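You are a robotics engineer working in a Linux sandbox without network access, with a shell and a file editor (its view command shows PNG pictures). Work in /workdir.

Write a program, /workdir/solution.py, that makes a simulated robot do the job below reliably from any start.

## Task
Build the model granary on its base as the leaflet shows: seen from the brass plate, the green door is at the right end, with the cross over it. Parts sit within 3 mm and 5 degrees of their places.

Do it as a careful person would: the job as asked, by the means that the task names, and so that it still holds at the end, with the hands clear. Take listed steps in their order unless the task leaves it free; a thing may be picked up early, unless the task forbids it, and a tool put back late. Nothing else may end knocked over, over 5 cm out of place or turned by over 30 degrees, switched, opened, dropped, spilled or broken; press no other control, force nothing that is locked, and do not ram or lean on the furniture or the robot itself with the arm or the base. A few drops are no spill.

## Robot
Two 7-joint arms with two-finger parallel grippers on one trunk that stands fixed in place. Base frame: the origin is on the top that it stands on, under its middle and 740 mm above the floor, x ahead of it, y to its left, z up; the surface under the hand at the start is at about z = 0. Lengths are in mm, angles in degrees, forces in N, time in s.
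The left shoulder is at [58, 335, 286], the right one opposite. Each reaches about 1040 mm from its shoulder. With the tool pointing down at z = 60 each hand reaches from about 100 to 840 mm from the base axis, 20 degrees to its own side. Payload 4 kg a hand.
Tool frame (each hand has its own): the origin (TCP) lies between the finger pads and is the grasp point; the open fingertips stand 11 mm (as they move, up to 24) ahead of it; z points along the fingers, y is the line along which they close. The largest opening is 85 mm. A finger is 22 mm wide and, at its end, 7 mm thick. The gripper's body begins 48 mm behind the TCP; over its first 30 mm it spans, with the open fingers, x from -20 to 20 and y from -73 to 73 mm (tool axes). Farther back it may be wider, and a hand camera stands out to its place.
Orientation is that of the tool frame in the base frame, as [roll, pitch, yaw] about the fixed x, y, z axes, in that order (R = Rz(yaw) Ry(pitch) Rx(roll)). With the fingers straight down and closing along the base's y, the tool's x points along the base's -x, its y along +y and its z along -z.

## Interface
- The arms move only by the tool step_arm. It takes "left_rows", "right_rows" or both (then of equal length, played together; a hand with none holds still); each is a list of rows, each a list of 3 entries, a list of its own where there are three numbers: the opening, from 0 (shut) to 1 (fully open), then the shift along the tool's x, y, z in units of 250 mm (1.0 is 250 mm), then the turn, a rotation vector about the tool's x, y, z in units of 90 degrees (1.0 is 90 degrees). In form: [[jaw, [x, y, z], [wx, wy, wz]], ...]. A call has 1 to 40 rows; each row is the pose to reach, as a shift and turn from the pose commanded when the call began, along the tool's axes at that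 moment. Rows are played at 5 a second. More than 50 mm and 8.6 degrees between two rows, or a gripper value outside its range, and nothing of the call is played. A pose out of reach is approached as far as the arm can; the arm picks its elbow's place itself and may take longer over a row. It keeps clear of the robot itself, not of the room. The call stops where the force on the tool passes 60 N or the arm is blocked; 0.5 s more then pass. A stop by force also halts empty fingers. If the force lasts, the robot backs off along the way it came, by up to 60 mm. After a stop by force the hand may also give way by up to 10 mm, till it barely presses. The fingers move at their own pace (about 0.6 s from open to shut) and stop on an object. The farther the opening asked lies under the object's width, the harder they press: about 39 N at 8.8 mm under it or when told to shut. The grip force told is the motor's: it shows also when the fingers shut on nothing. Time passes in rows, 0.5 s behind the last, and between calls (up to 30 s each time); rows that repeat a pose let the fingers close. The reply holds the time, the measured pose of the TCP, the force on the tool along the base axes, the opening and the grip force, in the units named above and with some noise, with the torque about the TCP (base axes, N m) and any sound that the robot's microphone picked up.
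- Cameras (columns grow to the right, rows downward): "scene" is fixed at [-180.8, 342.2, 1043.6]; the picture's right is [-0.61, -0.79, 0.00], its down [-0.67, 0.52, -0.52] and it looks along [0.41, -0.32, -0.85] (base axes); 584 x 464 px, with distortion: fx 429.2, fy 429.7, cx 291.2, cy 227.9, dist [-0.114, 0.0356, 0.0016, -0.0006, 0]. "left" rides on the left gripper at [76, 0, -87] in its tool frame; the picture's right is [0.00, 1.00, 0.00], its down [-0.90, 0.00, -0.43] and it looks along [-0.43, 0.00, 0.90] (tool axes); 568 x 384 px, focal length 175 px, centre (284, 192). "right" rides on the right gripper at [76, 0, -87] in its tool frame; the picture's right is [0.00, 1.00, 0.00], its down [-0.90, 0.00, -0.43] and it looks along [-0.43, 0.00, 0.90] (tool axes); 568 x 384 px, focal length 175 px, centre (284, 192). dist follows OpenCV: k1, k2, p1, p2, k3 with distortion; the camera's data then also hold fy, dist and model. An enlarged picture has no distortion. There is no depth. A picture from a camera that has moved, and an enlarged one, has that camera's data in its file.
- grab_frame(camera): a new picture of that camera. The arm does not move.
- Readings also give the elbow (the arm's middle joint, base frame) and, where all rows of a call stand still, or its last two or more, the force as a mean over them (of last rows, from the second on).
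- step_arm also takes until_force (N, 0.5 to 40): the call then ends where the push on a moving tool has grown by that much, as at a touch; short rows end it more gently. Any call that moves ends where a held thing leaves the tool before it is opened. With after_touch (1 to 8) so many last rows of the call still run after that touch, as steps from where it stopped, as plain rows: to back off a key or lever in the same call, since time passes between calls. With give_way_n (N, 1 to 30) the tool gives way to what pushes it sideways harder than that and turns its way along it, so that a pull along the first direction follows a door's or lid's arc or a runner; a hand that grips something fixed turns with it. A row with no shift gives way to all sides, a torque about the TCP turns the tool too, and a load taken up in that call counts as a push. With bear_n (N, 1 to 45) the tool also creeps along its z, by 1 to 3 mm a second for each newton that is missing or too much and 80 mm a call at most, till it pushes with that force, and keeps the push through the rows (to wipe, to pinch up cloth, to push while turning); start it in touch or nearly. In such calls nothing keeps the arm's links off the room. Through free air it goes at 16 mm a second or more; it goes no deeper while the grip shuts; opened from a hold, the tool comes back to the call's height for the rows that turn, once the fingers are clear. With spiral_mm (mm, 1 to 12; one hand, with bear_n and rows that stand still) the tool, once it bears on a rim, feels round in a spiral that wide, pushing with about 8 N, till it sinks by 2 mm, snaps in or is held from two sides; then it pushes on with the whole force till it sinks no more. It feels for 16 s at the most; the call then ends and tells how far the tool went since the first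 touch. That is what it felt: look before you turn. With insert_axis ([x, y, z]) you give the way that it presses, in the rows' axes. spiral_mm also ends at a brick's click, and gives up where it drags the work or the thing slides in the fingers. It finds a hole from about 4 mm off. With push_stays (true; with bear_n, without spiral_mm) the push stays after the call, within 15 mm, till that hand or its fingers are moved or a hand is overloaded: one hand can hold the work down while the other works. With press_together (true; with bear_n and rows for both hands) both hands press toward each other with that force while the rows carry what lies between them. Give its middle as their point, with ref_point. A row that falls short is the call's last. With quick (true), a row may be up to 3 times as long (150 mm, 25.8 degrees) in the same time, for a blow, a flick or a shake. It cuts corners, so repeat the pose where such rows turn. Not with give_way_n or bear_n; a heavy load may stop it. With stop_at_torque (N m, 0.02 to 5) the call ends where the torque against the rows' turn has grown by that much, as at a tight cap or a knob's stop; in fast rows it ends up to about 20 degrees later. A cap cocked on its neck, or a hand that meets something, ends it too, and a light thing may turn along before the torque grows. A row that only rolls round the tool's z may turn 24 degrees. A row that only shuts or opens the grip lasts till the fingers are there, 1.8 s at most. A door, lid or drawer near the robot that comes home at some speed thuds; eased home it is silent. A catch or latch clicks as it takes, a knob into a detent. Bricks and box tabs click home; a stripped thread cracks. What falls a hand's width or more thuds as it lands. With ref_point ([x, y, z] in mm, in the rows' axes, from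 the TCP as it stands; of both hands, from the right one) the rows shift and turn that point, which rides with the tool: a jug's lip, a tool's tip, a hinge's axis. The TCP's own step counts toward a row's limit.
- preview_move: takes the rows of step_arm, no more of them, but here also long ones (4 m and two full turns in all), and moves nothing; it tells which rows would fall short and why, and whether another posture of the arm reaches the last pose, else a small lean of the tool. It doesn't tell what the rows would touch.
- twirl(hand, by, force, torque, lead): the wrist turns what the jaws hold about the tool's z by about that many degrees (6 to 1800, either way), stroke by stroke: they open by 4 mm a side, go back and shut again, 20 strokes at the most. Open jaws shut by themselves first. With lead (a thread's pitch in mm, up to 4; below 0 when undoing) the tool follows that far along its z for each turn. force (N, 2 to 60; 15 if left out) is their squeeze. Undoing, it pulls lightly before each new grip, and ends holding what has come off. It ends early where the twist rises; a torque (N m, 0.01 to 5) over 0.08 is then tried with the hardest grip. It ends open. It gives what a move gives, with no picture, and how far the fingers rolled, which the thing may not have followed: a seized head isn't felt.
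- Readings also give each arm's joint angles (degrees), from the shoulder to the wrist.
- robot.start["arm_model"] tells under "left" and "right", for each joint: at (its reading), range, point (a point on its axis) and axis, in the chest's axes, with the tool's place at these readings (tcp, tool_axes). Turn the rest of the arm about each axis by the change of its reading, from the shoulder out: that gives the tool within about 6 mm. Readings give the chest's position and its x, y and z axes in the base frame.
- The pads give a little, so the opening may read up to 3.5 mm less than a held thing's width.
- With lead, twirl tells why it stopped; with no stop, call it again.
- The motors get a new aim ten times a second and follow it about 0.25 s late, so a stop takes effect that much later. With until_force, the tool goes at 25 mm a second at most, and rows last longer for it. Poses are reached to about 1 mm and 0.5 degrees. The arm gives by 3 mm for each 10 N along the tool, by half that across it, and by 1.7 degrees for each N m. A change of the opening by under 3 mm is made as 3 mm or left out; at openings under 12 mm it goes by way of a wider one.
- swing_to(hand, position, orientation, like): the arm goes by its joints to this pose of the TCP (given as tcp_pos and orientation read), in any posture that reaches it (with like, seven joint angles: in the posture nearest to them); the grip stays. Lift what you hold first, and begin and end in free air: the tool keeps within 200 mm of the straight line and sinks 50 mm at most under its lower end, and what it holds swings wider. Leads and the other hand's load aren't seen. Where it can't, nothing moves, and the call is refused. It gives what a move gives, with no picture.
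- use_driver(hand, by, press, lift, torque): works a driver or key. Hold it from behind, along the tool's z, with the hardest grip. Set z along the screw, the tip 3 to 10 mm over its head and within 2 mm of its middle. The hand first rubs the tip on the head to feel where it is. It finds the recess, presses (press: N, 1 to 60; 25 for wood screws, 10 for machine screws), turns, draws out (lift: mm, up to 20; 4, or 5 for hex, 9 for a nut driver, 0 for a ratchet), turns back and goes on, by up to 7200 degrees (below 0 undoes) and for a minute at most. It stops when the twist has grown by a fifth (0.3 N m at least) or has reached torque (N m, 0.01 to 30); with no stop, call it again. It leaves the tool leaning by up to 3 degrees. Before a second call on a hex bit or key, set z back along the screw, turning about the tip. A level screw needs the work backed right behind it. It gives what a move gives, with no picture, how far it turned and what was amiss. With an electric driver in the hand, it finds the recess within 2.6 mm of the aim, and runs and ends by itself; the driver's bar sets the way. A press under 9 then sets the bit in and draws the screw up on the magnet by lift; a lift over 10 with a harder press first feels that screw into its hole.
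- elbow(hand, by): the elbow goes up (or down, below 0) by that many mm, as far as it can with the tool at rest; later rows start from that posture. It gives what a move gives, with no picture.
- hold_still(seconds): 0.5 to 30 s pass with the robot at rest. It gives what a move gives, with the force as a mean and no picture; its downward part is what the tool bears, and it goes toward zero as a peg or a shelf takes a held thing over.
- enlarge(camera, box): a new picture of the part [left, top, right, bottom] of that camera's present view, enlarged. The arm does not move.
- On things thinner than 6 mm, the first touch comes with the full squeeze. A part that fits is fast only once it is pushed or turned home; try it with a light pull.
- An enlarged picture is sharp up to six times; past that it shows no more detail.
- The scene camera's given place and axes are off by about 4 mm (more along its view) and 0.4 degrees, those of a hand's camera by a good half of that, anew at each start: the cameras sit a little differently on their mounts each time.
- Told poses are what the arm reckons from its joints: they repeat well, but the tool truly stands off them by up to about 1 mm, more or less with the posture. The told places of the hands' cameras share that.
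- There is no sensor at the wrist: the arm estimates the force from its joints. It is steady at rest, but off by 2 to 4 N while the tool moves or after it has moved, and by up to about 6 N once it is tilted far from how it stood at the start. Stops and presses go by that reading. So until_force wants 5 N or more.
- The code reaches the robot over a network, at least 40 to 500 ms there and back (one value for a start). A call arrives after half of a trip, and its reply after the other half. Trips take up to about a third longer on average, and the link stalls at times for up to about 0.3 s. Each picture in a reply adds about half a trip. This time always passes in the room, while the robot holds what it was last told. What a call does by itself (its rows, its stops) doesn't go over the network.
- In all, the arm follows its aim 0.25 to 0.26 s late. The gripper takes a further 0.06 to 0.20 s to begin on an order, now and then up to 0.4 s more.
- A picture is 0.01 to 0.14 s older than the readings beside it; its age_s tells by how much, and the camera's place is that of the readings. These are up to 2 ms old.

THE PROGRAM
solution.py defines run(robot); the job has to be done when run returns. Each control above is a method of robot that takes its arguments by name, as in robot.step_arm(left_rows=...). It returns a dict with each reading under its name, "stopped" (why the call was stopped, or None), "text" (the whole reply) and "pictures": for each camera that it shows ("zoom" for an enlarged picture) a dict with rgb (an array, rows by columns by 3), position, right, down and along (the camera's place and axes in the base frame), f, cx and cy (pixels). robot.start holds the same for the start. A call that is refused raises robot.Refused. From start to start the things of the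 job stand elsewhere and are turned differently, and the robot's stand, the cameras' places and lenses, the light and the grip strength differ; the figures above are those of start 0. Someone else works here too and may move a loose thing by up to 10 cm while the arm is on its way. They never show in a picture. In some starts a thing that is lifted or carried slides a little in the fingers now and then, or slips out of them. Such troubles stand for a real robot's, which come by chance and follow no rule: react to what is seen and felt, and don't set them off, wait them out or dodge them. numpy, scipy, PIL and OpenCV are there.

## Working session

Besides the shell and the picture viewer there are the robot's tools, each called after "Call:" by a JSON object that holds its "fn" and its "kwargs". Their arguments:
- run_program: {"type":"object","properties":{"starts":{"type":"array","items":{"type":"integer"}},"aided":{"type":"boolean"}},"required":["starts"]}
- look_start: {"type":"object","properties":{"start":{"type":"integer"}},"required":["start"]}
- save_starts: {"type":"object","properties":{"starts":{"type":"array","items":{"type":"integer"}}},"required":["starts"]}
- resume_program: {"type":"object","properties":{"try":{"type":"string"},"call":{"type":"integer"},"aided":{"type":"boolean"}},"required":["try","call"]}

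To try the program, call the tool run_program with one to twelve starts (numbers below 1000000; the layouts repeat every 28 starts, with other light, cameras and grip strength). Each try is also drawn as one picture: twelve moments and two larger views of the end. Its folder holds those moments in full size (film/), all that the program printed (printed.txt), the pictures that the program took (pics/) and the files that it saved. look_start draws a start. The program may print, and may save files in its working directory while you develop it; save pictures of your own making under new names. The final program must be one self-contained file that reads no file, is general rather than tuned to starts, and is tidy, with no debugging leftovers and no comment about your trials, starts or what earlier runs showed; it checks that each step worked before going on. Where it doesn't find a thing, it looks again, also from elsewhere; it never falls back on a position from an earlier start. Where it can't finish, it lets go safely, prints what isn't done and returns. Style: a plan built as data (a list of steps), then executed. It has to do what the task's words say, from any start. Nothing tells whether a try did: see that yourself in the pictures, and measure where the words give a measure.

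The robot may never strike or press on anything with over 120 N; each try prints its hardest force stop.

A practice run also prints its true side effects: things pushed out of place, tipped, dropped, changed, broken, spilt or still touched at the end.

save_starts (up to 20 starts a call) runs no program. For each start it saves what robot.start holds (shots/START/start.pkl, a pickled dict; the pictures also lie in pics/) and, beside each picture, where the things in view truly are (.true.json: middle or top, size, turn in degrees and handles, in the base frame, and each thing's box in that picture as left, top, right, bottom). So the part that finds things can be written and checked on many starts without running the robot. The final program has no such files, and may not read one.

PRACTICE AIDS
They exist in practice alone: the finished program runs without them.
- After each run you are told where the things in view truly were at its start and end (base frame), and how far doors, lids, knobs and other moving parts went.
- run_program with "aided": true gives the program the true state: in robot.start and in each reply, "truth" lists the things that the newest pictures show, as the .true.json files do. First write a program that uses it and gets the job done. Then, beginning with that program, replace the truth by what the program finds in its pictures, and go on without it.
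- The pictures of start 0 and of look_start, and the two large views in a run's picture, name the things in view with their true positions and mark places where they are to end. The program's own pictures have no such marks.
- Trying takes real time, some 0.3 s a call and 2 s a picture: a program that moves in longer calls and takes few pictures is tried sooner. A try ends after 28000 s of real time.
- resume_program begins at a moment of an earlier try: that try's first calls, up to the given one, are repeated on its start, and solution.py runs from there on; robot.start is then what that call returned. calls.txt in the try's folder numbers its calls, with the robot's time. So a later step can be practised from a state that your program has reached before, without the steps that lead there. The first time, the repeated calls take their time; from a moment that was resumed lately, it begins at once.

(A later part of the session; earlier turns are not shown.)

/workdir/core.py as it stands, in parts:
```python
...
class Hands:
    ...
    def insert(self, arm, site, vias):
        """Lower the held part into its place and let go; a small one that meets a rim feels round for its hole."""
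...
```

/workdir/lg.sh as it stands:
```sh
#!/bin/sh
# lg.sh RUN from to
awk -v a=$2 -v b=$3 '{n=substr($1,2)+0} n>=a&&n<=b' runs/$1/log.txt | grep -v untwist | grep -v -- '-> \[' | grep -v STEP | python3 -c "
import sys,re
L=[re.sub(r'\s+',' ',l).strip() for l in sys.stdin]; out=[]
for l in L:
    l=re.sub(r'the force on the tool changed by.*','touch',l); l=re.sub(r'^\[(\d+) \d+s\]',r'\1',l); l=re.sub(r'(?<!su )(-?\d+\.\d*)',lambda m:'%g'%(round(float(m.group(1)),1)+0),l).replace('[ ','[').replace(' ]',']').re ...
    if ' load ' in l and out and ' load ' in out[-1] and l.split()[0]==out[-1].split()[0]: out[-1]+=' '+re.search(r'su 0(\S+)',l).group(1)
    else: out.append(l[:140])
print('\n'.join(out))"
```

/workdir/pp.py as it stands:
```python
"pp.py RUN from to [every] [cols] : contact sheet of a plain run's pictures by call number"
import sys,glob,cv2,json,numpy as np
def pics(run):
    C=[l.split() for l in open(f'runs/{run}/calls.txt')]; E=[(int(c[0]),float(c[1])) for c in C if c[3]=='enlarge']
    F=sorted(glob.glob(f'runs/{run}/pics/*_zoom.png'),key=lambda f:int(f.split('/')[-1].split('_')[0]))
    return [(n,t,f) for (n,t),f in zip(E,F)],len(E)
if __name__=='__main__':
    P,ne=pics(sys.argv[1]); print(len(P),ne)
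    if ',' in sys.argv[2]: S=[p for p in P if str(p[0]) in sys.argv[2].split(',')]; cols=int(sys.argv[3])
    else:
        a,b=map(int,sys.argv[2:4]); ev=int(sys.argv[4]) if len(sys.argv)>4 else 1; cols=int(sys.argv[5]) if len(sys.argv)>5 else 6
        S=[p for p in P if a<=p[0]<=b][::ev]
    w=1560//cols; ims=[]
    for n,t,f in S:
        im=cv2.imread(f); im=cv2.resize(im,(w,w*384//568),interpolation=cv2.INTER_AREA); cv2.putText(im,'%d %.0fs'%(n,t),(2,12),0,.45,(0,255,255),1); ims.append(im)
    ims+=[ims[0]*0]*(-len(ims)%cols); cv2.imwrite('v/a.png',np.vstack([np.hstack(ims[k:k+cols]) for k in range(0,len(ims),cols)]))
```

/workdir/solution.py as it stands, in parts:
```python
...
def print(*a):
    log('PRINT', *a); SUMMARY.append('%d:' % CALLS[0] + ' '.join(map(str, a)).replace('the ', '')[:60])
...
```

```bash
cd /workdir && cp bak/final_057.py solution.py && python3 - <<'E'
import difflib
def L(r):
    C=[l.split() for l in open(f'runs/{r}/calls.txt')]
    return [(int(c[0]),float(c[1]),c[3]) for c in C]
A,B=L('057_start131'),L('058_start131')
def d(X,i): return '%d:%s(%.1f)'%(X[i][0],X[i][2][:4],X[i][1]-X[i-1][1])
for op,a,b,c,e in difflib.SequenceMatcher(None,[x[2] for x in A],[x[2] for x in B],autojunk=False).get_opcodes():
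    if op!='equal':
        print(op,a,b,c,e); print('  A',*[d(A,i) for i in range(a-4,min(b+4,len(A)))]); print('  B',*[d(B,i) for i in range(c-4,min(e+4,len(B)))])
    else:
        for i,j in zip(range(a,b),range(c,e)):
            if i and A[i][2]!='preview_move' and abs((A[i][1]-A[i-1][1])-(B[j][1]-B[j-1][1]))>0.9: print('   dur',d(A,i),d(B,j))
E
./lg.sh 058_start131 1 900 | grep -E "STOP|pick |placed|slide|set_down" | cut -c1-170
```

```text
   dur 22:step(2.2) 22:step(3.1)
   dur 102:step(0.9) 102:step(3.0)
   dur 103:step(3.0) 103:step(1.4)
delete 105 106 105 105
  A 102:step(0.9) 103:step(3.0) 104:step(1.3) 105:step(1.2) 106:step(1.1) 107:enla(0.3) 108:prev(0.8) 109:step(3.3) 110:step(3.1)
  B 102:step(3.0) 103:step(1.4) 104:step(1.2) 105:step(1.2) 106:enla(0.3) 107:prev(0.8) 108:step(3.2) 109:step(3.2)
delete 112 113 111 111
  A 109:step(3.3) 110:step(3.1) 111:step(1.1) 112:swin(1.9) 113:step(0.9) 114:enla(0.3) 115:prev(0.4) 116:step(1.6) 117:enla(0.2)
  B 108:step(3.2) 109:step(3.2) 110:step(1.1) 111:swin(1.9) 112:enla(0.3) 113:prev(0.5) 114:step(1.1) 115:step(1.2)
insert 116 116 114 115
  A 113:step(0.9) 114:enla(0.3) 115:prev(0.4) 116:step(1.6) 117:enla(0.2) 118:enla(0.5) 119:step(1.5) 120:step(3.2)
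  B 111:swin(1.9) 112:enla(0.3) 113:prev(0.5) 114:step(1.1) 115:step(1.2) 116:enla(0.3) 117:enla(0.4) 118:step(1.6) 119:step(1.0)
insert 118 118 117 120
  A 115:prev(0.4) 116:step(1.6) 117:enla(0.2) 118:enla(0.5) 119:step(1.5) 120:step(3.2) 121:step(1.1) 122:step(1.9)
  B 114:step(1.1) 115:step(1.2) 116:enla(0.3) 117:enla(0.4) 118:step(1.6) 119:step(1.0) 120:step(0.9) 121:step(0.9) 122:step(3.2) 123:step(1.3) 124:step(1.9)
insert 135 135 137 138
  A 132:enla(0.3) 133:prev(0.4) 134:step(1.6) 135:enla(0.3) 136:step(1.3) 137:step(2.9) 138:step(1.4) 139:step(1.1)
  B 134:enla(0.2) 135:prev(0.4) 136:step(1.6) 137:enla(0.3) 138:step(1.2) 139:step(1.0) 140:step(3.0) 141:step(1.3) 142:step(1.2)
insert 165 165 168 169
  A 162:step(2.4) 163:prev(0.4) 164:step(3.2) 165:step(3.2) 166:swin(2.6) 167:step(1.7) 168:enla(0.3) 169:prev(0.4)
  B 165:step(2.4) 166:prev(0.4) 167:step(3.2) 168:step(3.2) 169:step(1.7) 170:swin(2.5) 171:enla(0.2) 172:prev(0.4) 173:step(1.6)
delete 166 167 170 170
  A 163:prev(0.4) 164:step(3.2) 165:step(3.2) 166:swin(2.6) 167:step(1.7) 168:enla(0.3) 169:prev(0.4) 170:step(1.6) 171:enla(0.3)
  B 167:step(3.2) 168:step(3.2) 169:step(1.7) 170:swin(2.5) 171:enla(0.2) 172:prev(0.4) 173:step(1.6) 174:enla(0.4)
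   dur 203:step(3.2) 206:step(1.0)
delete 206 235 209 209
  A 203:step(3.2) 204:step(1.3) 205:step(1.1) 206:step(1.2) 207:enla(0.2) 208:prev(0.9) 209:step(3.2) 210:step(0.9) 211:enla(0.3) 212:prev(0.4) 213:step(1.6) 214:enla(0.3) 215:enla(0.4) 216:step(1.6) 217:step(0.9) 218:step(1.0) 219:step(3.2) 220:step(1.1) 221:step(1.9) 222:enla(0.3) 223:prev(0.6) 224:step(1.6) 225:enla(0.2) 226:step(1.4) 227:prev(0.4) 228:step(3.2) 229:step(2.7) 230:enla(0.3) 231:prev(0.4) 232:step(1.6) 233:enla(0.2) 234:step(1.3) 235:step(1.0) 236:step(3.1) 237:step(1.2) 238:step(1.1) 239:step(1.2)
  B 206:step(1.0) 207:step(1.0) 208:step(0.9) 209:step(0.9) 210:step(3.2) 211:step(1.3) 212:step(1.1) 213:step(1.2)
   dur 267:step(2.9) 241:step(1.0)
   dur 270:step(1.1) 244:step(3.1)
insert 270 270 244 247
  A 267:step(2.9) 268:step(1.3) 269:step(1.2) 270:step(1.1) 271:enla(0.3) 272:prev(0.9) 273:step(4.0) 274:step(2.9)
  B 241:step(1.0) 242:step(0.9) 243:step(1.0) 244:step(3.1) 245:step(1.2) 246:step(1.2) 247:step(1.1) 248:enla(0.3) 249:prev(0.8) 250:step(3.2) 251:step(1.6)
   dur 274:step(2.9) 251:step(1.6)
   dur 282:step(1.1) 259:step(3.1)
insert 283 283 260 287
  A 280:step(2.5) 281:step(0.9) 282:step(1.1) 283:step(0.9) 284:step(1.0) 285:step(3.1) 286:step(1.1) 287:step(2.2)
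  B 257:step(1.8) 258:step(1.1) 259:step(3.1) 260:step(1.2) 261:step(1.9) 262:enla(0.3) 263:prev(0.5) 264:step(1.7) 265:enla(0.2) 266:step(1.4) 267:prev(0.5) 268:step(3.3) 269:step(2.8) 270:enla(0.3) 271:prev(0.4) 272:step(1.7) 273:enla(0.3) 274:step(1.3) 275:step(2.9) 276:step(1.3) 277:step(1.2) 278:step(1.2) 279:enla(0.3) 280:prev(1.0) 281:step(3.2) 282:step(3.0) 283:enla(0.2) 284:prev(0.6) 285:step(1.6) 286:enla(0.3) 287:enla(0.4) 288:step(1.7) 289:step(3.1) 290:step(1.2) 291:step(2.0)
replace 305 306 309 311
  A 302:step(1.0) 303:step(0.9) 304:step(1.0) 305:step(1.6) 306:step(1.3) 307:step(1.2) 308:step(1.1) 309:enla(0.3) 310:prev(0.9)
  B 306:step(1.6) 307:step(1.3) 308:step(1.2) 309:step(1.2) 310:enla(0.2) 311:prev(0.9) 312:step(3.3) 313:step(1.2) 314:enla(0.3) 315:prev(0.4)
   dur 307:step(1.2) 312:step(3.3)
   dur 311:step(3.0) 316:step(1.8)
delete 312 314 317 317
  A 309:enla(0.3) 310:prev(0.9) 311:step(3.0) 312:enla(0.3) 313:prev(0.5) 314:step(1.6) 315:enla(0.3) 316:enla(0.3) 317:step(1.8) 318:step(0.9)
  B 314:enla(0.3) 315:prev(0.4) 316:step(1.8) 317:enla(0.3) 318:enla(0.4) 319:step(1.7) 320:step(3.7) 321:enla(0.2)
delete 315 317 318 318
  A 312:enla(0.3) 313:prev(0.5) 314:step(1.6) 315:enla(0.3) 316:enla(0.3) 317:step(1.8) 318:step(0.9) 319:step(3.8) 320:enla(0.3) 321:step(1.6)
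  B 315:prev(0.4) 316:step(1.8) 317:enla(0.3) 318:enla(0.4) 319:step(1.7) 320:step(3.7) 321:enla(0.2) 322:step(1.6)
   dur 385:step(0.9) 386:step(1.8)
   dur 392:step(3.7) 393:step(1.0)
delete 392 465 393 393
  A 389:enla(0.2) 390:enla(0.4) 391:step(1.8) 392:step(3.7) 393:enla(0.3) 394:step(1.8) 395:step(1.1) 396:step(1.4) 397:enla(0.2) 398:prev(0.5) 399:step(1.6) 400:enla(0.3) 401:step(1.5) 402:prev(0.4) 403:step(3.2) 404:step(3.1) 405:step(1.0) 406:enla(0.2) 407:prev(0.4) 408:step(1.7) 409:enla(0.3) 410:step(1.4) 411:step(1.6) 412:step(1.3) 413:step(1.2) 414:step(1.4) 415:enla(0.3) 416:prev(1.0) 417:step(4.0) 418:step(1.7) 419:enla(0.3) 420:prev(0.4) 421:step(1.6) 422:enla(0.4) 423:enla(0.3) 424:step(1.7) 425:step(1.0) 426:step(1.7) 427:step(3.8) 428:enla(0.2) 429:step(1.9) 430:step(1.2) 431:step(1.4) 432:enla(0.2) 433:prev(0.5) 434:step(1.7) 435:enla(0.2) 436:step(1.5) 437:prev(0.4) 438:step(3.2) 439:step(3.2) 440:swin(2.0) 441:step(2.2) 442:step(1.0) 443:enla(0.2) 444:prev(0.5) 445:step(1.2) 446:step(1.1) 447:enla(0.2) 448:step(1.4) 449:step(0.9) 450:step(1.0) 451:step(1.6) 452:step(1.4) 453:step(1.1) 454:step(1.1) 455:enla(0.3) 456:prev(0.9) 457:step(1.2) 458:step(3.2) 459:step(3.1) 460:step(2.3) 461:enla(0.3) 462:prev(0.4) 463:step(1.6) 464:enla(0.3) 465:enla(0.4) 466:step(1.7) 467:step(1.0) 468:step(0.9) 469:step(3.8)
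  B 390:enla(0.2) 391:enla(0.5) 392:step(1.8) 393:step(1.0) 394:step(1.0) 395:step(0.9) 396:step(1.0) 397:step(3.7)
   dur 481:step(1.5) 409:step(3.2)
   dur 517:step(1.9) 445:step(0.9)
insert 517 517 445 535
  A 514:prev(0.3) 515:step(3.5) 516:step(3.3) 517:step(1.9) 518:prev(0.4) 519:step(3.3) 520:enla(0.3) 521:prev(0.4)
  B 442:prev(0.5) 443:step(3.3) 444:step(2.8) 445:step(0.9) 446:enla(0.3) 447:prev(0.4) 448:step(1.2) 449:step(1.2) 450:enla(0.2) 451:step(1.4) 452:step(1.0) 453:step(1.6) 454:step(1.3) 455:step(1.2) 456:step(1.2) 457:enla(0.3) 458:prev(0.8) 459:step(1.3) 460:step(3.2) 461:step(2.9) 462:step(1.1) 463:step(1.2) 464:enla(0.3) 465:prev(0.4) 466:step(1.2) 467:step(1.2) 468:enla(0.3) 469:enla(0.4) 470:step(1.8) 471:step(0.9) 472:step(3.7) 473:enla(0.3) 474:step(1.9) 475:step(1.3) 476:step(1.3) 477:enla(0.3) 478:prev(0.5) 479:step(1.2) 480:step(1.2) 481:enla(0.2) 482:step(1.5) 483:prev(0.5) 484:step(1.2) 485:step(1.2) 486:step(3.1) 487:step(2.3) 488:step(0.9) 489:enla(0.3) 490:prev(0.5) 491:step(1.6) 492:enla(0.2) 493:step(1.3) 494:step(1.0) 495:step(0.9) 496:step(0.9) 497:step(1.1) 498:step(1.5) 499:step(1.4) 500:step(1.1) 501:step(1.2) 502:enla(0.4) 503:prev(0.9) 504:step(3.2) 505:step(3.0) 506:step(1.1) 507:swin(2.2) 508:enla(0.2) 509:prev(0.4) 510:step(1.2) 511:step(1.2) 512:step(0.9) 513:enla(0.2) 514:enla(0.4) 515:step(1.7) 516:step(3.7) 517:enla(0.3) 518:step(1.8) 519:step(1.3) 520:step(1.4) 521:enla(0.3) 522:prev(0.5) 523:step(1.2) 524:step(1.3) 525:enla(0.2) 526:step(1.8) 527:prev(0.4) 528:step(1.2) 529:step(1.9) 530:step(1.3) 531:step(1.9) 532:step(1.2) 533:step(3.1) 534:step(3.3) 535:swin(2.7) 536:prev(0.5) 537:step(3.2) 538:enla(0.2) 539:prev(0.4)
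insert 523 523 541 544
  A 520:enla(0.3) 521:prev(0.4) 522:step(1.6) 523:enla(0.2) 524:step(1.3) 525:step(2.1) 526:step(1.3) 527:step(1.2)
  B 538:enla(0.2) 539:prev(0.4) 540:step(1.6) 541:enla(0.3) 542:step(1.3) 543:step(1.0) 544:step(0.9) 545:step(1.0) 546:step(1.9) 547:step(1.3) 548:step(1.3)
   dur 557:step(1.0) 578:step(2.6)
   dur 560:step(2.5) 581:step(1.1)
delete 560 563 581 581
  A 557:step(1.0) 558:step(0.9) 559:step(1.0) 560:step(2.5) 561:step(1.4) 562:step(1.3) 563:step(1.2) 564:enla(0.3) 565:prev(1.1) 566:step(3.2) 567:swin(2.5)
  B 578:step(2.6) 579:step(1.3) 580:step(1.4) 581:step(1.1) 582:enla(0.4) 583:prev(1.1) 584:step(3.2) 585:step(2.8)
delete 566 567 584 584
  A 563:step(1.2) 564:enla(0.3) 565:prev(1.1) 566:step(3.2) 567:swin(2.5) 568:step(3.5) 569:enla(0.3) 570:prev(0.4) 571:step(1.6)
  B 581:step(1.1) 582:enla(0.4) 583:prev(1.1) 584:step(3.2) 585:step(2.8) 586:enla(0.3) 587:prev(0.4) 588:step(1.7)
   dur 575:step(0.9) 592:step(3.2)
   dur 576:step(3.2) 593:step(1.1)
delete 577 578 594 594
  A 574:step(1.6) 575:step(0.9) 576:step(3.2) 577:step(1.2) 578:step(1.9) 579:enla(0.2) 580:prev(0.5) 581:step(2.4) 582:enla(0.2)
  B 591:step(1.6) 592:step(3.2) 593:step(1.1) 594:step(1.9) 595:enla(0.3) 596:prev(0.6) 597:step(2.4) 598:swin(3.0)
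insert 581 581 597 598
  A 578:step(1.9) 579:enla(0.2) 580:prev(0.5) 581:step(2.4) 582:enla(0.2) 583:step(1.8) 584:prev(0.4) 585:step(3.4)
  B 594:step(1.9) 595:enla(0.3) 596:prev(0.6) 597:step(2.4) 598:swin(3.0) 599:enla(0.2) 600:step(1.9) 601:prev(0.3) 602:step(3.4)
delete 590 592 607 607
  A 587:enla(0.2) 588:prev(0.4) 589:step(1.8) 590:enla(0.2) 591:step(1.3) 592:step(1.0) 593:step(1.0) 594:step(2.5) 595:step(1.2) 596:step(1.4)
  B 604:enla(0.2) 605:prev(0.4) 606:step(1.6) 607:enla(0.3) 608:step(1.3) 609:step(2.5) 610:step(1.4) 611:step(1.3)
   dur 608:step(1.0) 623:step(3.1)
   dur 609:step(3.2) 624:step(1.2)
insert 610 610 625 666
  A 607:step(1.7) 608:step(1.0) 609:step(3.2) 610:step(1.1) 611:step(1.7) 612:enla(0.3) 613:prev(0.5) 614:step(1.6)
  B 622:step(1.7) 623:step(3.1) 624:step(1.2) 625:step(1.7) 626:enla(0.3) 627:prev(0.5) 628:step(1.6) 629:enla(0.2) 630:step(1.8) 631:prev(0.4) 632:step(3.2) 633:step(3.1) 634:step(2.4) 635:swin(2.0) 636:enla(0.3) 637:prev(0.4) 638:step(1.8) 639:enla(0.3) 640:step(1.4) 641:step(2.2) 642:step(1.4) 643:step(1.5) 644:step(1.1) 645:enla(0.3) 646:enla(0.4) 647:enla(0.3) 648:prev(1.2) 649:step(3.3) 650:step(3.2) 651:enla(0.2) 652:prev(0.5) 653:step(1.7) 654:enla(0.3) 655:enla(0.4) 656:enla(0.4) 657:enla(0.4) 658:step(1.8) 659:step(0.9) 660:step(1.0) 661:step(4.0) 662:enla(0.3) 663:enla(0.3) 664:enla(0.4) 665:step(6.1) 666:step(1.1) 667:step(1.5) 668:enla(0.3) 669:prev(0.6) 670:step(2.3)
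delete 617 618 673 673
  A 614:step(1.6) 615:enla(0.3) 616:step(1.7) 617:prev(0.5) 618:step(3.2) 619:step(3.1) 620:step(2.4) 621:enla(0.3) 622:prev(0.4)
  B 670:step(2.3) 671:enla(0.2) 672:step(1.5) 673:prev(0.5) 674:step(3.4) 675:step(3.0) 676:enla(0.2) 677:prev(0.4)
   dur 658:step(3.1) 713:step(1.4)
delete 663 717 718 718
  A 660:prev(0.4) 661:step(1.8) 662:enla(0.2) 663:step(1.4) 664:step(1.7) 665:step(2.2) 666:step(1.4) 667:step(1.4) 668:step(1.1) 669:enla(0.3) 670:enla(0.3) 671:enla(0.4) 672:prev(1.1) 673:step(3.2) 674:step(3.8) 675:enla(0.3) 676:prev(0.4) 677:step(1.9) 678:enla(0.2) 679:enla(0.5) 680:enla(0.5) 681:enla(0.4) 682:step(1.7) 683:step(1.0) 684:step(3.9) 685:enla(0.2) 686:enla(0.4) 687:enla(0.4) 688:step(5.9) 689:step(1.4) 690:step(1.7) 691:enla(0.2) 692:prev(0.6) 693:step(1.8) 694:enla(0.3) 695:step(1.6) 696:prev(0.5) 697:step(3.2) 698:step(1.3) 699:enla(0.3) 700:prev(0.4) 701:step(1.8) 702:enla(0.3) 703:step(2.0) 704:step(0.9) 705:step(2.0) 706:step(1.4) 707:step(1.1) 708:step(1.2) 709:step(1.6) 710:step(1.1) 711:prev(0.5) 712:step(3.0) 713:enla(0.3) 714:prev(0.4) 715:step(2.8) 716:enla(0.2) 717:step(2.2) 718:prev(0.4) 719:step(1.2) 720:step(1.3) 721:step(1.3)
  B 715:prev(0.5) 716:step(1.8) 717:enla(0.2) 718:step(2.2) 719:prev(0.4) 720:step(1.2) 721:step(1.3) 722:step(1.9)
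insert 731 731 732 734
  A 728:prev(0.4) 729:step(1.2) 730:step(1.2) 731:enla(0.3) 732:step(1.4) 733:step(1.0) 734:step(1.7) 735:step(1.6)
  B 729:prev(0.4) 730:step(1.3) 731:step(1.2) 732:enla(0.3) 733:step(1.5) 734:step(0.9) 735:step(1.0) 736:step(1.0) 737:step(1.7) 738:step(1.4)
   dur 769:step(1.1) 772:step(2.2)
delete 772 773 775 775
  A 769:step(1.1) 770:step(2.1) 771:step(2.3) 772:step(1.4) 773:step(1.1) 774:enla(0.3) 775:prev(0.9) 776:step(3.3) 777:step(1.7)
  B 772:step(2.2) 773:step(1.3) 774:step(1.4) 775:step(1.1) 776:enla(0.3) 777:prev(1.0) 778:step(3.2) 779:step(1.6)
   dur 784:step(0.9) 786:step(3.2)
   dur 785:step(3.2) 787:step(1.1)
delete 786 787 788 788
  A 783:step(1.7) 784:step(0.9) 785:step(3.2) 786:step(1.2) 787:step(1.5) 788:enla(0.3) 789:prev(0.5) 790:step(1.8) 791:enla(0.2)
  B 785:step(1.7) 786:step(3.2) 787:step(1.1) 788:step(1.5) 789:enla(0.3) 790:prev(0.5) 791:step(1.6) 792:enla(0.5)
delete 793 796 794 794
  A 790:step(1.8) 791:enla(0.2) 792:step(2.3) 793:prev(0.4) 794:step(3.2) 795:step(1.9) 796:step(1.2) 797:step(1.1) 798:step(1.2) 799:step(1.2) 800:enla(0.2)
  B 791:step(1.6) 792:enla(0.5) 793:step(2.3) 794:prev(0.4) 795:step(3.2) 796:step(2.1) 797:step(0.9) 798:enla(0.2)
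   dur 797:step(1.1) 795:step(3.2)
   dur 802:step(1.2) 800:step(2.2)
   dur 806:step(0.9) 804:step(2.6)
   dur 807:step(2.6) 805:step(1.3)
delete 809 810 807 807
  A 806:step(0.9) 807:step(2.6) 808:step(1.1) 809:step(1.2) 810:step(1.1) 811:enla(0.3) 812:prev(0.8) 813:step(1.2) 814:step(3.9)
  B 804:step(2.6) 805:step(1.3) 806:step(1.2) 807:step(1.2) 808:enla(0.3) 809:prev(0.9) 810:step(1.4) 811:step(3.3)
insert 813 813 810 813
  A 810:step(1.1) 811:enla(0.3) 812:prev(0.8) 813:step(1.2) 814:step(3.9) 815:enla(0.3) 816:prev(0.4) 817:step(2.4)
  B 807:step(1.2) 808:enla(0.3) 809:prev(0.9) 810:step(1.4) 811:step(3.3) 812:step(3.1) 813:swin(2.3) 814:step(1.3) 815:enla(0.3) 816:prev(0.5) 817:step(1.7)
   dur 814:step(3.9) 814:step(1.3)
delete 819 820 819 819
  A 816:prev(0.4) 817:step(2.4) 818:enla(0.3) 819:enla(0.4) 820:step(1.7) 821:step(1.0) 822:step(0.9) 823:step(1.0) 824:step(0.9)
  B 816:prev(0.5) 817:step(1.7) 818:enla(0.3) 819:enla(0.5) 820:step(1.8) 821:step(0.9) 822:step(1.1) 823:step(1.0)
delete 841 842 840 840
  A 838:step(2.5) 839:enla(0.2) 840:prev(0.5) 841:step(3.4) 842:swin(3.3) 843:step(2.1) 844:swin(4.1)
  B 837:step(2.5) 838:enla(0.3) 839:prev(0.5) 840:step(3.9) 841:step(2.4) 842:swin(3.8)
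85 pick pillar [391.4 -0.7 0] right cost 0 tilt 0 width 20.8 rise 0 exit [0 0 1]
129 placed pillar 1 off [0.2 0.2 0 0 0 0] in base [-78.2 -29.2 12]
129 pick pillar [353.7 56.7 0] right cost 0 tilt 0 width 20.8 rise 0 exit [0 0 1]
160 placed pillar 2 off [0 0 0 0 0 -0.1] in base [-78 29.1 12]
160 pick pillar [114.5 170.5 0] left cost 0.2 tilt 20 width 21.1 rise 0 exit [0 0 1]
196 placed pillar 3 off [-0.5 0.4 0 0 0 0.1] in base [0.4 -29.6 12]
196 pick pillar [140.4 216.2 0] left cost 0.5 tilt 30 width 21.1 rise 0 exit [0 0 1]
230 placed pillar 4 off [0.1 -0.1 0 0 0 0.5] in base [-0.1 29.2 12]
230 pick pillar [242.7 284 0] left cost 0.2 tilt 20 width 21.1 rise 0 exit [0 0 1]
265 placed pillar 5 off [0.2 0.2 0 0 0 -0.2] in base [77.8 -29.2 12]
265 pick pillar [442.4 312.7 0] left cost 0 tilt 0 width 20.8 rise 0 exit [0 0 1]
295 placed pillar 6 off [-0.2 -0.2 0 0 0 -0.1] in base [78.2 29.2 12]
295 pick capstone [388.9 171.3 0] left cost 0 tilt 0 width 41.9 rise 0 exit [0 0 1]
328 placed capstone 1 off [0.3 0.3 0 0 0 0.2] in base [-78 -29.1 68]
328 pick capstone [383.7 250.9 0] left cost 0 tilt 0 width 41.9 rise 0 exit [0 0 1]
363 placed capstone 2 off [0.1 0.1 0 0 0 0.1] in base [-78.4 29 68]
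363 pick capstone [65 243.7 0] left cost 0.9 tilt 40 width 41.9 rise 0 exit [0 0 1]
405 placed capstone 3 off [-0.2 0.1 0 0 0 0.3] in base [2.4 -28.8 68]
405 pick capstone [559.1 343.7 0] left cost 0 tilt 0 width 41.9 rise 0 exit [0 0 1]
440 placed capstone 4 off [0.3 0.1 0 0 0 0] in base [-0.6 29.3 68]
440 pick capstone [329 399.6 0] left cost 0.3 tilt 0 width 41.9 rise 0 exit [0 0 1]
481 placed capstone 5 off [0.7 0.3 0 0 0 0.1] in base [77.3 -28.8 68]
481 pick capstone [471.8 382.8 0] left cost 0 tilt 0 width 41.9 rise 0 exit [0 0 1]
525 placed capstone 6 off [-0.1 -0.6 0 0 0 0.3] in base [78.8 30.2 68]
525 pick floor [134.5 -521.9 0] right cost 0.2 tilt 10 width 25 rise 0 exit [0 0 1]
568 placed floor off [-0.1 0 0 0 0 0.1] in base [0.1 0 79]
568 pick door gable [412.7 -415.8 16.6] right cost 0 tilt 0 width 16 rise 12 exit [0 0 1]
599 placed door gable off [1 0.1 0 0 0 -0.2] in base [102.6 0.7 91]
599 pick plain gable [408.5 -471.6 16.6] right cost 0 tilt 0 width 16 rise 12 exit [0 0 1]
629 placed plain gable off [0.8 0.1 0 0 0 0.2] in base [-105.4 0.6 91]
629 pick wall [536.5 -486.7 5.1] right cost 0 tilt 0 width 5.9 rise 12 exit [0 0 1]
671 placed front wall off [0 0.2 0 0 0 0] in base [-1.2 -38.1 91]
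671 pick wall [575.8 -495.5 4.3] right cost 0 tilt 0 width 5.9 rise 12 exit [0 0 1]
709 placed back wall off [0.9 -0.4 0 0 0 0.2] in base [-1.9 38 91]
717 pick roof [511 115.3 0] right cost 0.5 tilt 0 width 13.8 rise 0 exit [0 0 1]
763 placed roof off [0.4 0.2 0 0 0 0.1] in base [-0.9 -0.6 150]
763 pick cross [536.6 -134.5 0] right cost 0 tilt 0 width 34 rise 0 exit [0 0 1]
792 placed cross off [0.2 -0.5 0 0 0 -0.4] in base [103.2 0.1 197]
792 pick pinnacle [320.1 -304 0] right cost 0.3 tilt 0 width 16.1 rise 0 exit [0 0 1]
830 placed pinnacle off [0.3 -0.1 0 0 0 0.4] in base [-105.5 -0.4 197]
```

```bash
cd /workdir && python3 - <<'E'
import sys
sys.path.insert(0,'.')
from pp import pics
import json,numpy as np
def L(r):
    C=[l.split() for l in open(f'runs/{r}/calls.txt')]
    return [(int(c[0]),float(c[1]),c[3]) for c in C]
A=L('057_start131')
s=''
for i in range(1,len(A)):
    k=A[i][2]
    s+={'enlarge':'E','preview_move':'P','swing_to':'W'}.get(k) or '%.1f'%(A[i][1]-A[i-1][1])
    s+=' '
    if A[i][0]%40==0: s+='\n%d: '%(A[i][0]+1)
print(s)
E
```

```text
2.2 W 4.2 1.3 W P 2.6 P 1.2 E E P 2.0 E E P 2.2 E E P 2.2 E E P 3.3 1.1 E E P 2.0 W E E P 3.2 0.9 E E P 
41: 2.7 E E P 3.2 3.1 1.2 E E P 3.5 W 1.0 E E P 3.3 3.3 W P 4.0 1.3 E E P 3.4 E E P 3.5 1.3 E E P 3.0 E E P 3.2 3.2 
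81: 3.1 W 1.2 E E 31.6 P 3.2 3.2 2.3 W P 3.2 3.3 W 2.7 E P 1.6 E 1.3 0.9 3.0 1.3 1.2 1.1 E P 3.3 3.1 1.1 W 0.9 E P 1.6 E E 1.5 3.2 
121: 1.1 1.9 E P 1.2 1.1 E 1.4 P 3.2 3.2 E P 1.6 E 1.3 2.9 1.4 1.1 1.4 E P 3.2 1.6 E P 1.6 E E 1.7 3.2 1.2 1.9 E P 1.6 E 2.0 P 3.3 
161: 3.1 2.4 P 3.2 3.2 W 1.7 E P 1.6 E 1.3 3.1 1.4 1.2 1.1 E P 3.3 2.3 E P 1.6 E E 1.6 3.2 1.3 2.0 E P 1.6 E 1.3 P 3.3 1.0 E P 1.8 
201: E 1.3 3.2 1.3 1.1 1.2 E P 3.2 0.9 E P 1.6 E E 1.6 0.9 1.0 3.2 1.1 1.9 E P 1.6 E 1.4 P 3.2 2.7 E P 1.6 E 1.3 1.0 3.1 1.2 1.1 1.2 E 
241: P 4.0 1.3 E P 2.4 E E 1.7 3.1 1.2 2.0 E P 1.6 E 1.3 P 3.2 2.8 E P 1.6 E 1.3 1.0 2.9 1.3 1.2 1.1 E P 4.0 2.9 E P 1.6 E E 2.5 
281: 0.9 1.1 0.9 1.0 3.1 1.1 2.2 E P 1.5 E 2.0 P 3.2 1.0 E P 1.3 1.1 E 1.4 1.0 0.9 1.0 1.6 1.3 1.2 1.1 E P 3.0 E P 1.6 E E 1.8 0.9 3.8 E 
321: 1.6 1.1 1.5 E P 1.6 E 1.5 P 3.2 1.3 1.0 E P 1.2 1.1 E 1.3 1.6 1.9 1.1 1.2 E P 1.9 4.0 1.0 E P 2.4 E E 1.8 3.8 E 2.0 1.1 1.4 E P 
361: 1.8 E 1.7 P 3.4 3.1 1.0 E P 2.6 E 1.3 0.9 1.1 0.9 1.0 1.6 1.3 1.1 1.2 E P 3.2 3.2 0.9 E P 1.7 E E 1.8 3.7 E 1.8 1.1 1.4 E P 1.6 E 
401: 1.5 P 3.2 3.1 1.0 E P 1.7 E 1.4 1.6 1.3 1.2 1.4 E P 4.0 1.7 E P 1.6 E E 1.7 1.0 1.7 3.8 E 1.9 1.2 1.4 E P 1.7 E 1.5 P 3.2 3.2 W 
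441: 2.2 1.0 E P 1.2 1.1 E 1.4 0.9 1.0 1.6 1.4 1.1 1.1 E P 1.2 3.2 3.1 2.3 E P 1.6 E E 1.7 1.0 0.9 3.8 E 1.7 1.3 1.4 E P 1.6 E 1.5 P 3.3 
481: 1.5 1.1 E P 1.8 E 1.3 1.0 1.5 1.4 1.1 1.1 E P 3.9 2.4 E P 1.6 E E 2.5 0.9 3.8 E 1.8 1.4 1.4 E P 1.6 E 1.8 P 3.5 3.3 1.9 P 3.3 E 
521: P 1.6 E 1.3 2.1 1.3 1.2 1.1 E P 3.9 3.9 2.6 E P 2.2 E E 1.6 1.1 3.2 1.3 1.6 E P 1.6 E 1.7 P 2.9 E P 1.6 E 1.4 0.9 1.0 0.9 1.0 2.5 
561: 1.4 1.3 1.2 E P 3.2 W 3.5 E P 1.6 E E 1.6 0.9 3.2 1.2 1.9 E P 2.4 E 1.8 P 3.4 2.3 E P 1.8 E 1.3 1.0 1.0 2.5 1.2 1.4 1.2 E P 3.4 
601: 3.1 E P 2.3 E E 1.7 1.0 3.2 1.1 1.7 E P 1.6 E 1.7 P 3.2 3.1 2.4 E P 1.9 E 1.3 2.2 1.3 1.4 1.2 E E E P 3.3 3.1 E P 1.8 E E 
641: E E 1.7 3.9 E E E 5.9 1.3 1.6 E P 1.6 E 1.6 P 3.2 3.1 E P 1.8 E 1.4 1.7 2.2 1.4 1.4 1.1 E E E P 3.2 3.8 E P 1.9 E E E 
681: E 1.7 1.0 3.9 E E E 5.9 1.4 1.7 E P 1.8 E 1.6 P 3.2 1.3 E P 1.8 E 2.0 0.9 2.0 1.4 1.1 1.2 1.6 1.1 P 3.0 E P 2.8 E 2.2 P 1.2 1.3 
721: 1.3 1.1 1.2 1.3 1.3 0.9 E P 1.2 1.2 E 1.4 1.0 1.7 1.6 1.1 1.2 E P 1.2 1.1 1.3 1.3 3.1 1.0 E P 2.3 E E 1.5 3.8 E 2.8 1.1 1.6 E P 2.3 E 
761: 1.8 P 2.9 E P 1.7 E 1.4 1.1 2.1 2.3 1.4 1.1 E P 3.3 1.7 E P 1.6 E E 1.7 0.9 3.2 1.2 1.5 E P 1.8 E 2.3 P 3.2 1.9 1.2 1.1 1.2 1.2 E 
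801: P 1.2 1.2 E 1.4 0.9 2.6 1.1 1.2 1.1 E P 1.2 3.9 E P 2.4 E E 1.7 1.0 0.9 1.0 0.9 3.2 1.1 1.9 E P 1.6 E 1.9 P 3.2 1.6 E P 2.5 E P 
841: 3.4 W 2.1 W 
```

```bash
cd /workdir && printf 'def run(robot):\n    s=robot.start\n    print(s.get("stopped"), s["left_tcp_pos"], s["left_ft_force"], s["right_tcp_pos"], s["right_ft_force"])\n' > solution.py
```

```text
(no output)
```

Call:
{"fn": "resume_program", "kwargs": {"try": "057_start131", "call": 340}}

```text
start 131: the program ran to its end; ended at 479 s after 0 calls; force stops 0; side effects: hg disc1 is still touched; picture: runs/059_start131/film.png
truly, at the start (base frame, mm): granary base middle [350.0, -137.0, 11.0], turned -176.0 degrees; granary pillar middle [243.0, 285.0, 39.0], turned 179.0 degrees; pillar capstone middle [384.0, 252.0, 6.0], turned -101.0 degrees; granary pillar middle [354.0, 57.0, 39.0], turned 66.0 degrees; pillar capstone middle [329.0, 400.0, 6.0], turned -118.0 degrees; granary pillar middle [115.0, 171.0, 39.0], turned -90.0 degrees; pillar capstone middle [390.0, 172.0, 6.0], turned -19.0 degrees; granary pillar middle [443.0, 313.0, 39.0], turned -11.0 degrees; pillar capstone middle [65.0, 244.0, 6.0], turned -166.0 degrees; granary pillar middle [392.0, 0.0, 39.0], turned -89.0 degrees; pillar capstone middle [472.0, 383.0, 6.0], turned -147.0 degrees; granary pillar middle [141.0, 217.0, 39.0], turned -26.0 degrees; pillar capstone middle [560.0, 344.0, 6.0], turned -83.0 degrees; granary floor middle [135.0, -522.0, 19.0], turned -93.0 degrees; door gable middle [413.0, -416.0, 59.0], turned 86.0 degrees; plain gable middle [409.0, -472.0, 59.0], turned -94.0 degrees
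truly, at the end (base frame, mm): granary base middle [350.0, -137.0, 11.0], turned -176.0 degrees; granary pillar middle [269.0, -114.0, 51.0], turned -177.0 degrees; pillar capstone middle [384.0, 252.0, 6.0], turned -101.0 degrees; granary pillar middle [430.0, -161.0, 51.0], turned 94.0 degrees; pillar capstone middle [329.0, 400.0, 6.0], turned -118.0 degrees; granary pillar middle [347.0, -108.0, 51.0], turned 4.0 degrees; pillar capstone middle [426.0, -103.0, 74.0], turned -60.0 degrees; granary pillar middle [274.0, -172.0, 51.0], turned 4.0 degrees; granary pillar middle [425.0, -103.0, 51.0], turned 94.0 degrees; pillar capstone middle [472.0, 383.0, 6.0], turned -147.0 degrees; granary pillar middle [351.0, -166.0, 51.0], turned 3.0 degrees; pillar capstone middle [560.0, 344.0, 6.0], turned -83.0 degrees; granary floor middle [135.0, -522.0, 19.0], turned -93.0 degrees; door gable middle [413.0, -416.0, 59.0], turned 86.0 degrees; plain gable middle [409.0, -472.0, 59.0], turned -94.0 degrees; roof cross middle [538.0, -134.0, 30.0], turned 164.0 degrees
None [384.2, 252.2, 24.3] [0.8, 0.3, 1.5] [159.3, -602.5, 349.9] [-0.8, 0.0, 0.1]
```

Call:
{"fn": "resume_program", "kwargs": {"try": "057_start131", "call": 771}}

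```text
start 131: the program ran to its end; ended at 1033 s after 0 calls; force stops 0; side effects: hg cross is still touched; picture: runs/060_start131/film.png
truly, at the start (base frame, mm): granary base middle [350.0, -137.0, 11.0], turned -176.0 degrees; granary pillar middle [243.0, 285.0, 39.0], turned 179.0 degrees; pillar capstone middle [384.0, 252.0, 6.0], turned -101.0 degrees; granary pillar middle [354.0, 57.0, 39.0], turned 66.0 degrees; pillar capstone middle [329.0, 400.0, 6.0], turned -118.0 degrees; granary pillar middle [115.0, 171.0, 39.0], turned -90.0 degrees; pillar capstone middle [390.0, 172.0, 6.0], turned -19.0 degrees; granary pillar middle [443.0, 313.0, 39.0], turned -11.0 degrees; pillar capstone middle [65.0, 244.0, 6.0], turned -166.0 degrees; granary pillar middle [392.0, 0.0, 39.0], turned -89.0 degrees; pillar capstone middle [472.0, 383.0, 6.0], turned -147.0 degrees; granary pillar middle [141.0, 217.0, 39.0], turned -26.0 degrees; pillar capstone middle [560.0, 344.0, 6.0], turned -83.0 degrees; granary floor middle [135.0, -522.0, 19.0], turned -93.0 degrees; door gable middle [413.0, -416.0, 59.0], turned 86.0 degrees; plain gable middle [409.0, -472.0, 59.0], turned -94.0 degrees
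truly, at the end (base frame, mm): granary base middle [350.0, -137.0, 11.0], turned -176.0 degrees; pillar capstone middle [429.0, -160.0, 73.0], turned -171.0 degrees; granary pillar middle [430.0, -161.0, 50.0], turned 94.0 degrees; pillar capstone middle [269.0, -113.0, 73.0], turned 50.0 degrees; granary pillar middle [274.0, -172.0, 50.0], turned 4.0 degrees; pillar capstone middle [347.0, -108.0, 73.0], turned -73.0 degrees; granary pillar middle [425.0, -103.0, 50.0], turned 94.0 degrees; pillar capstone middle [275.0, -171.0, 73.0], turned 174.0 degrees; granary pillar middle [351.0, -166.0, 50.0], turned 3.0 degrees; granary floor middle [349.0, -138.0, 97.0], turned 4.0 degrees; door gable middle [245.0, -145.0, 133.0], turned -176.0 degrees; plain gable middle [453.0, -130.0, 133.0], turned 4.0 degrees; roof cross middle [537.0, -133.0, 30.0], turned 164.0 degrees; roof pinnacle middle [321.0, -305.0, 27.0], turned -151.0 degrees; slatted wall middle [351.0, -175.0, 124.0], turned 4.0 degrees; granary roof middle [350.0, -137.0, 178.0], turned 4.0 degrees
None [311.0, 475.5, 348.9] [0.2, 0.3, 0.5] [537.2, -133.4, 57.2] [0.1, 0.4, -0.7]
```

```bash
cd /workdir; cp bak/final_057.py solution.py; ls runs/060_start131; tail -3 runs/060_start131/calls.txt
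```

```text
calls.txt
film
film.png
printed.txt
solution.py
769 1028.3 s step_arm
770 1030.4 s step_arm
771 1032.7 s step_arm
```

```bash
cd /workdir; cmp solution.py core.py && cmp solution.py bak/final_057.py && echo plain
```

```text
plain
```

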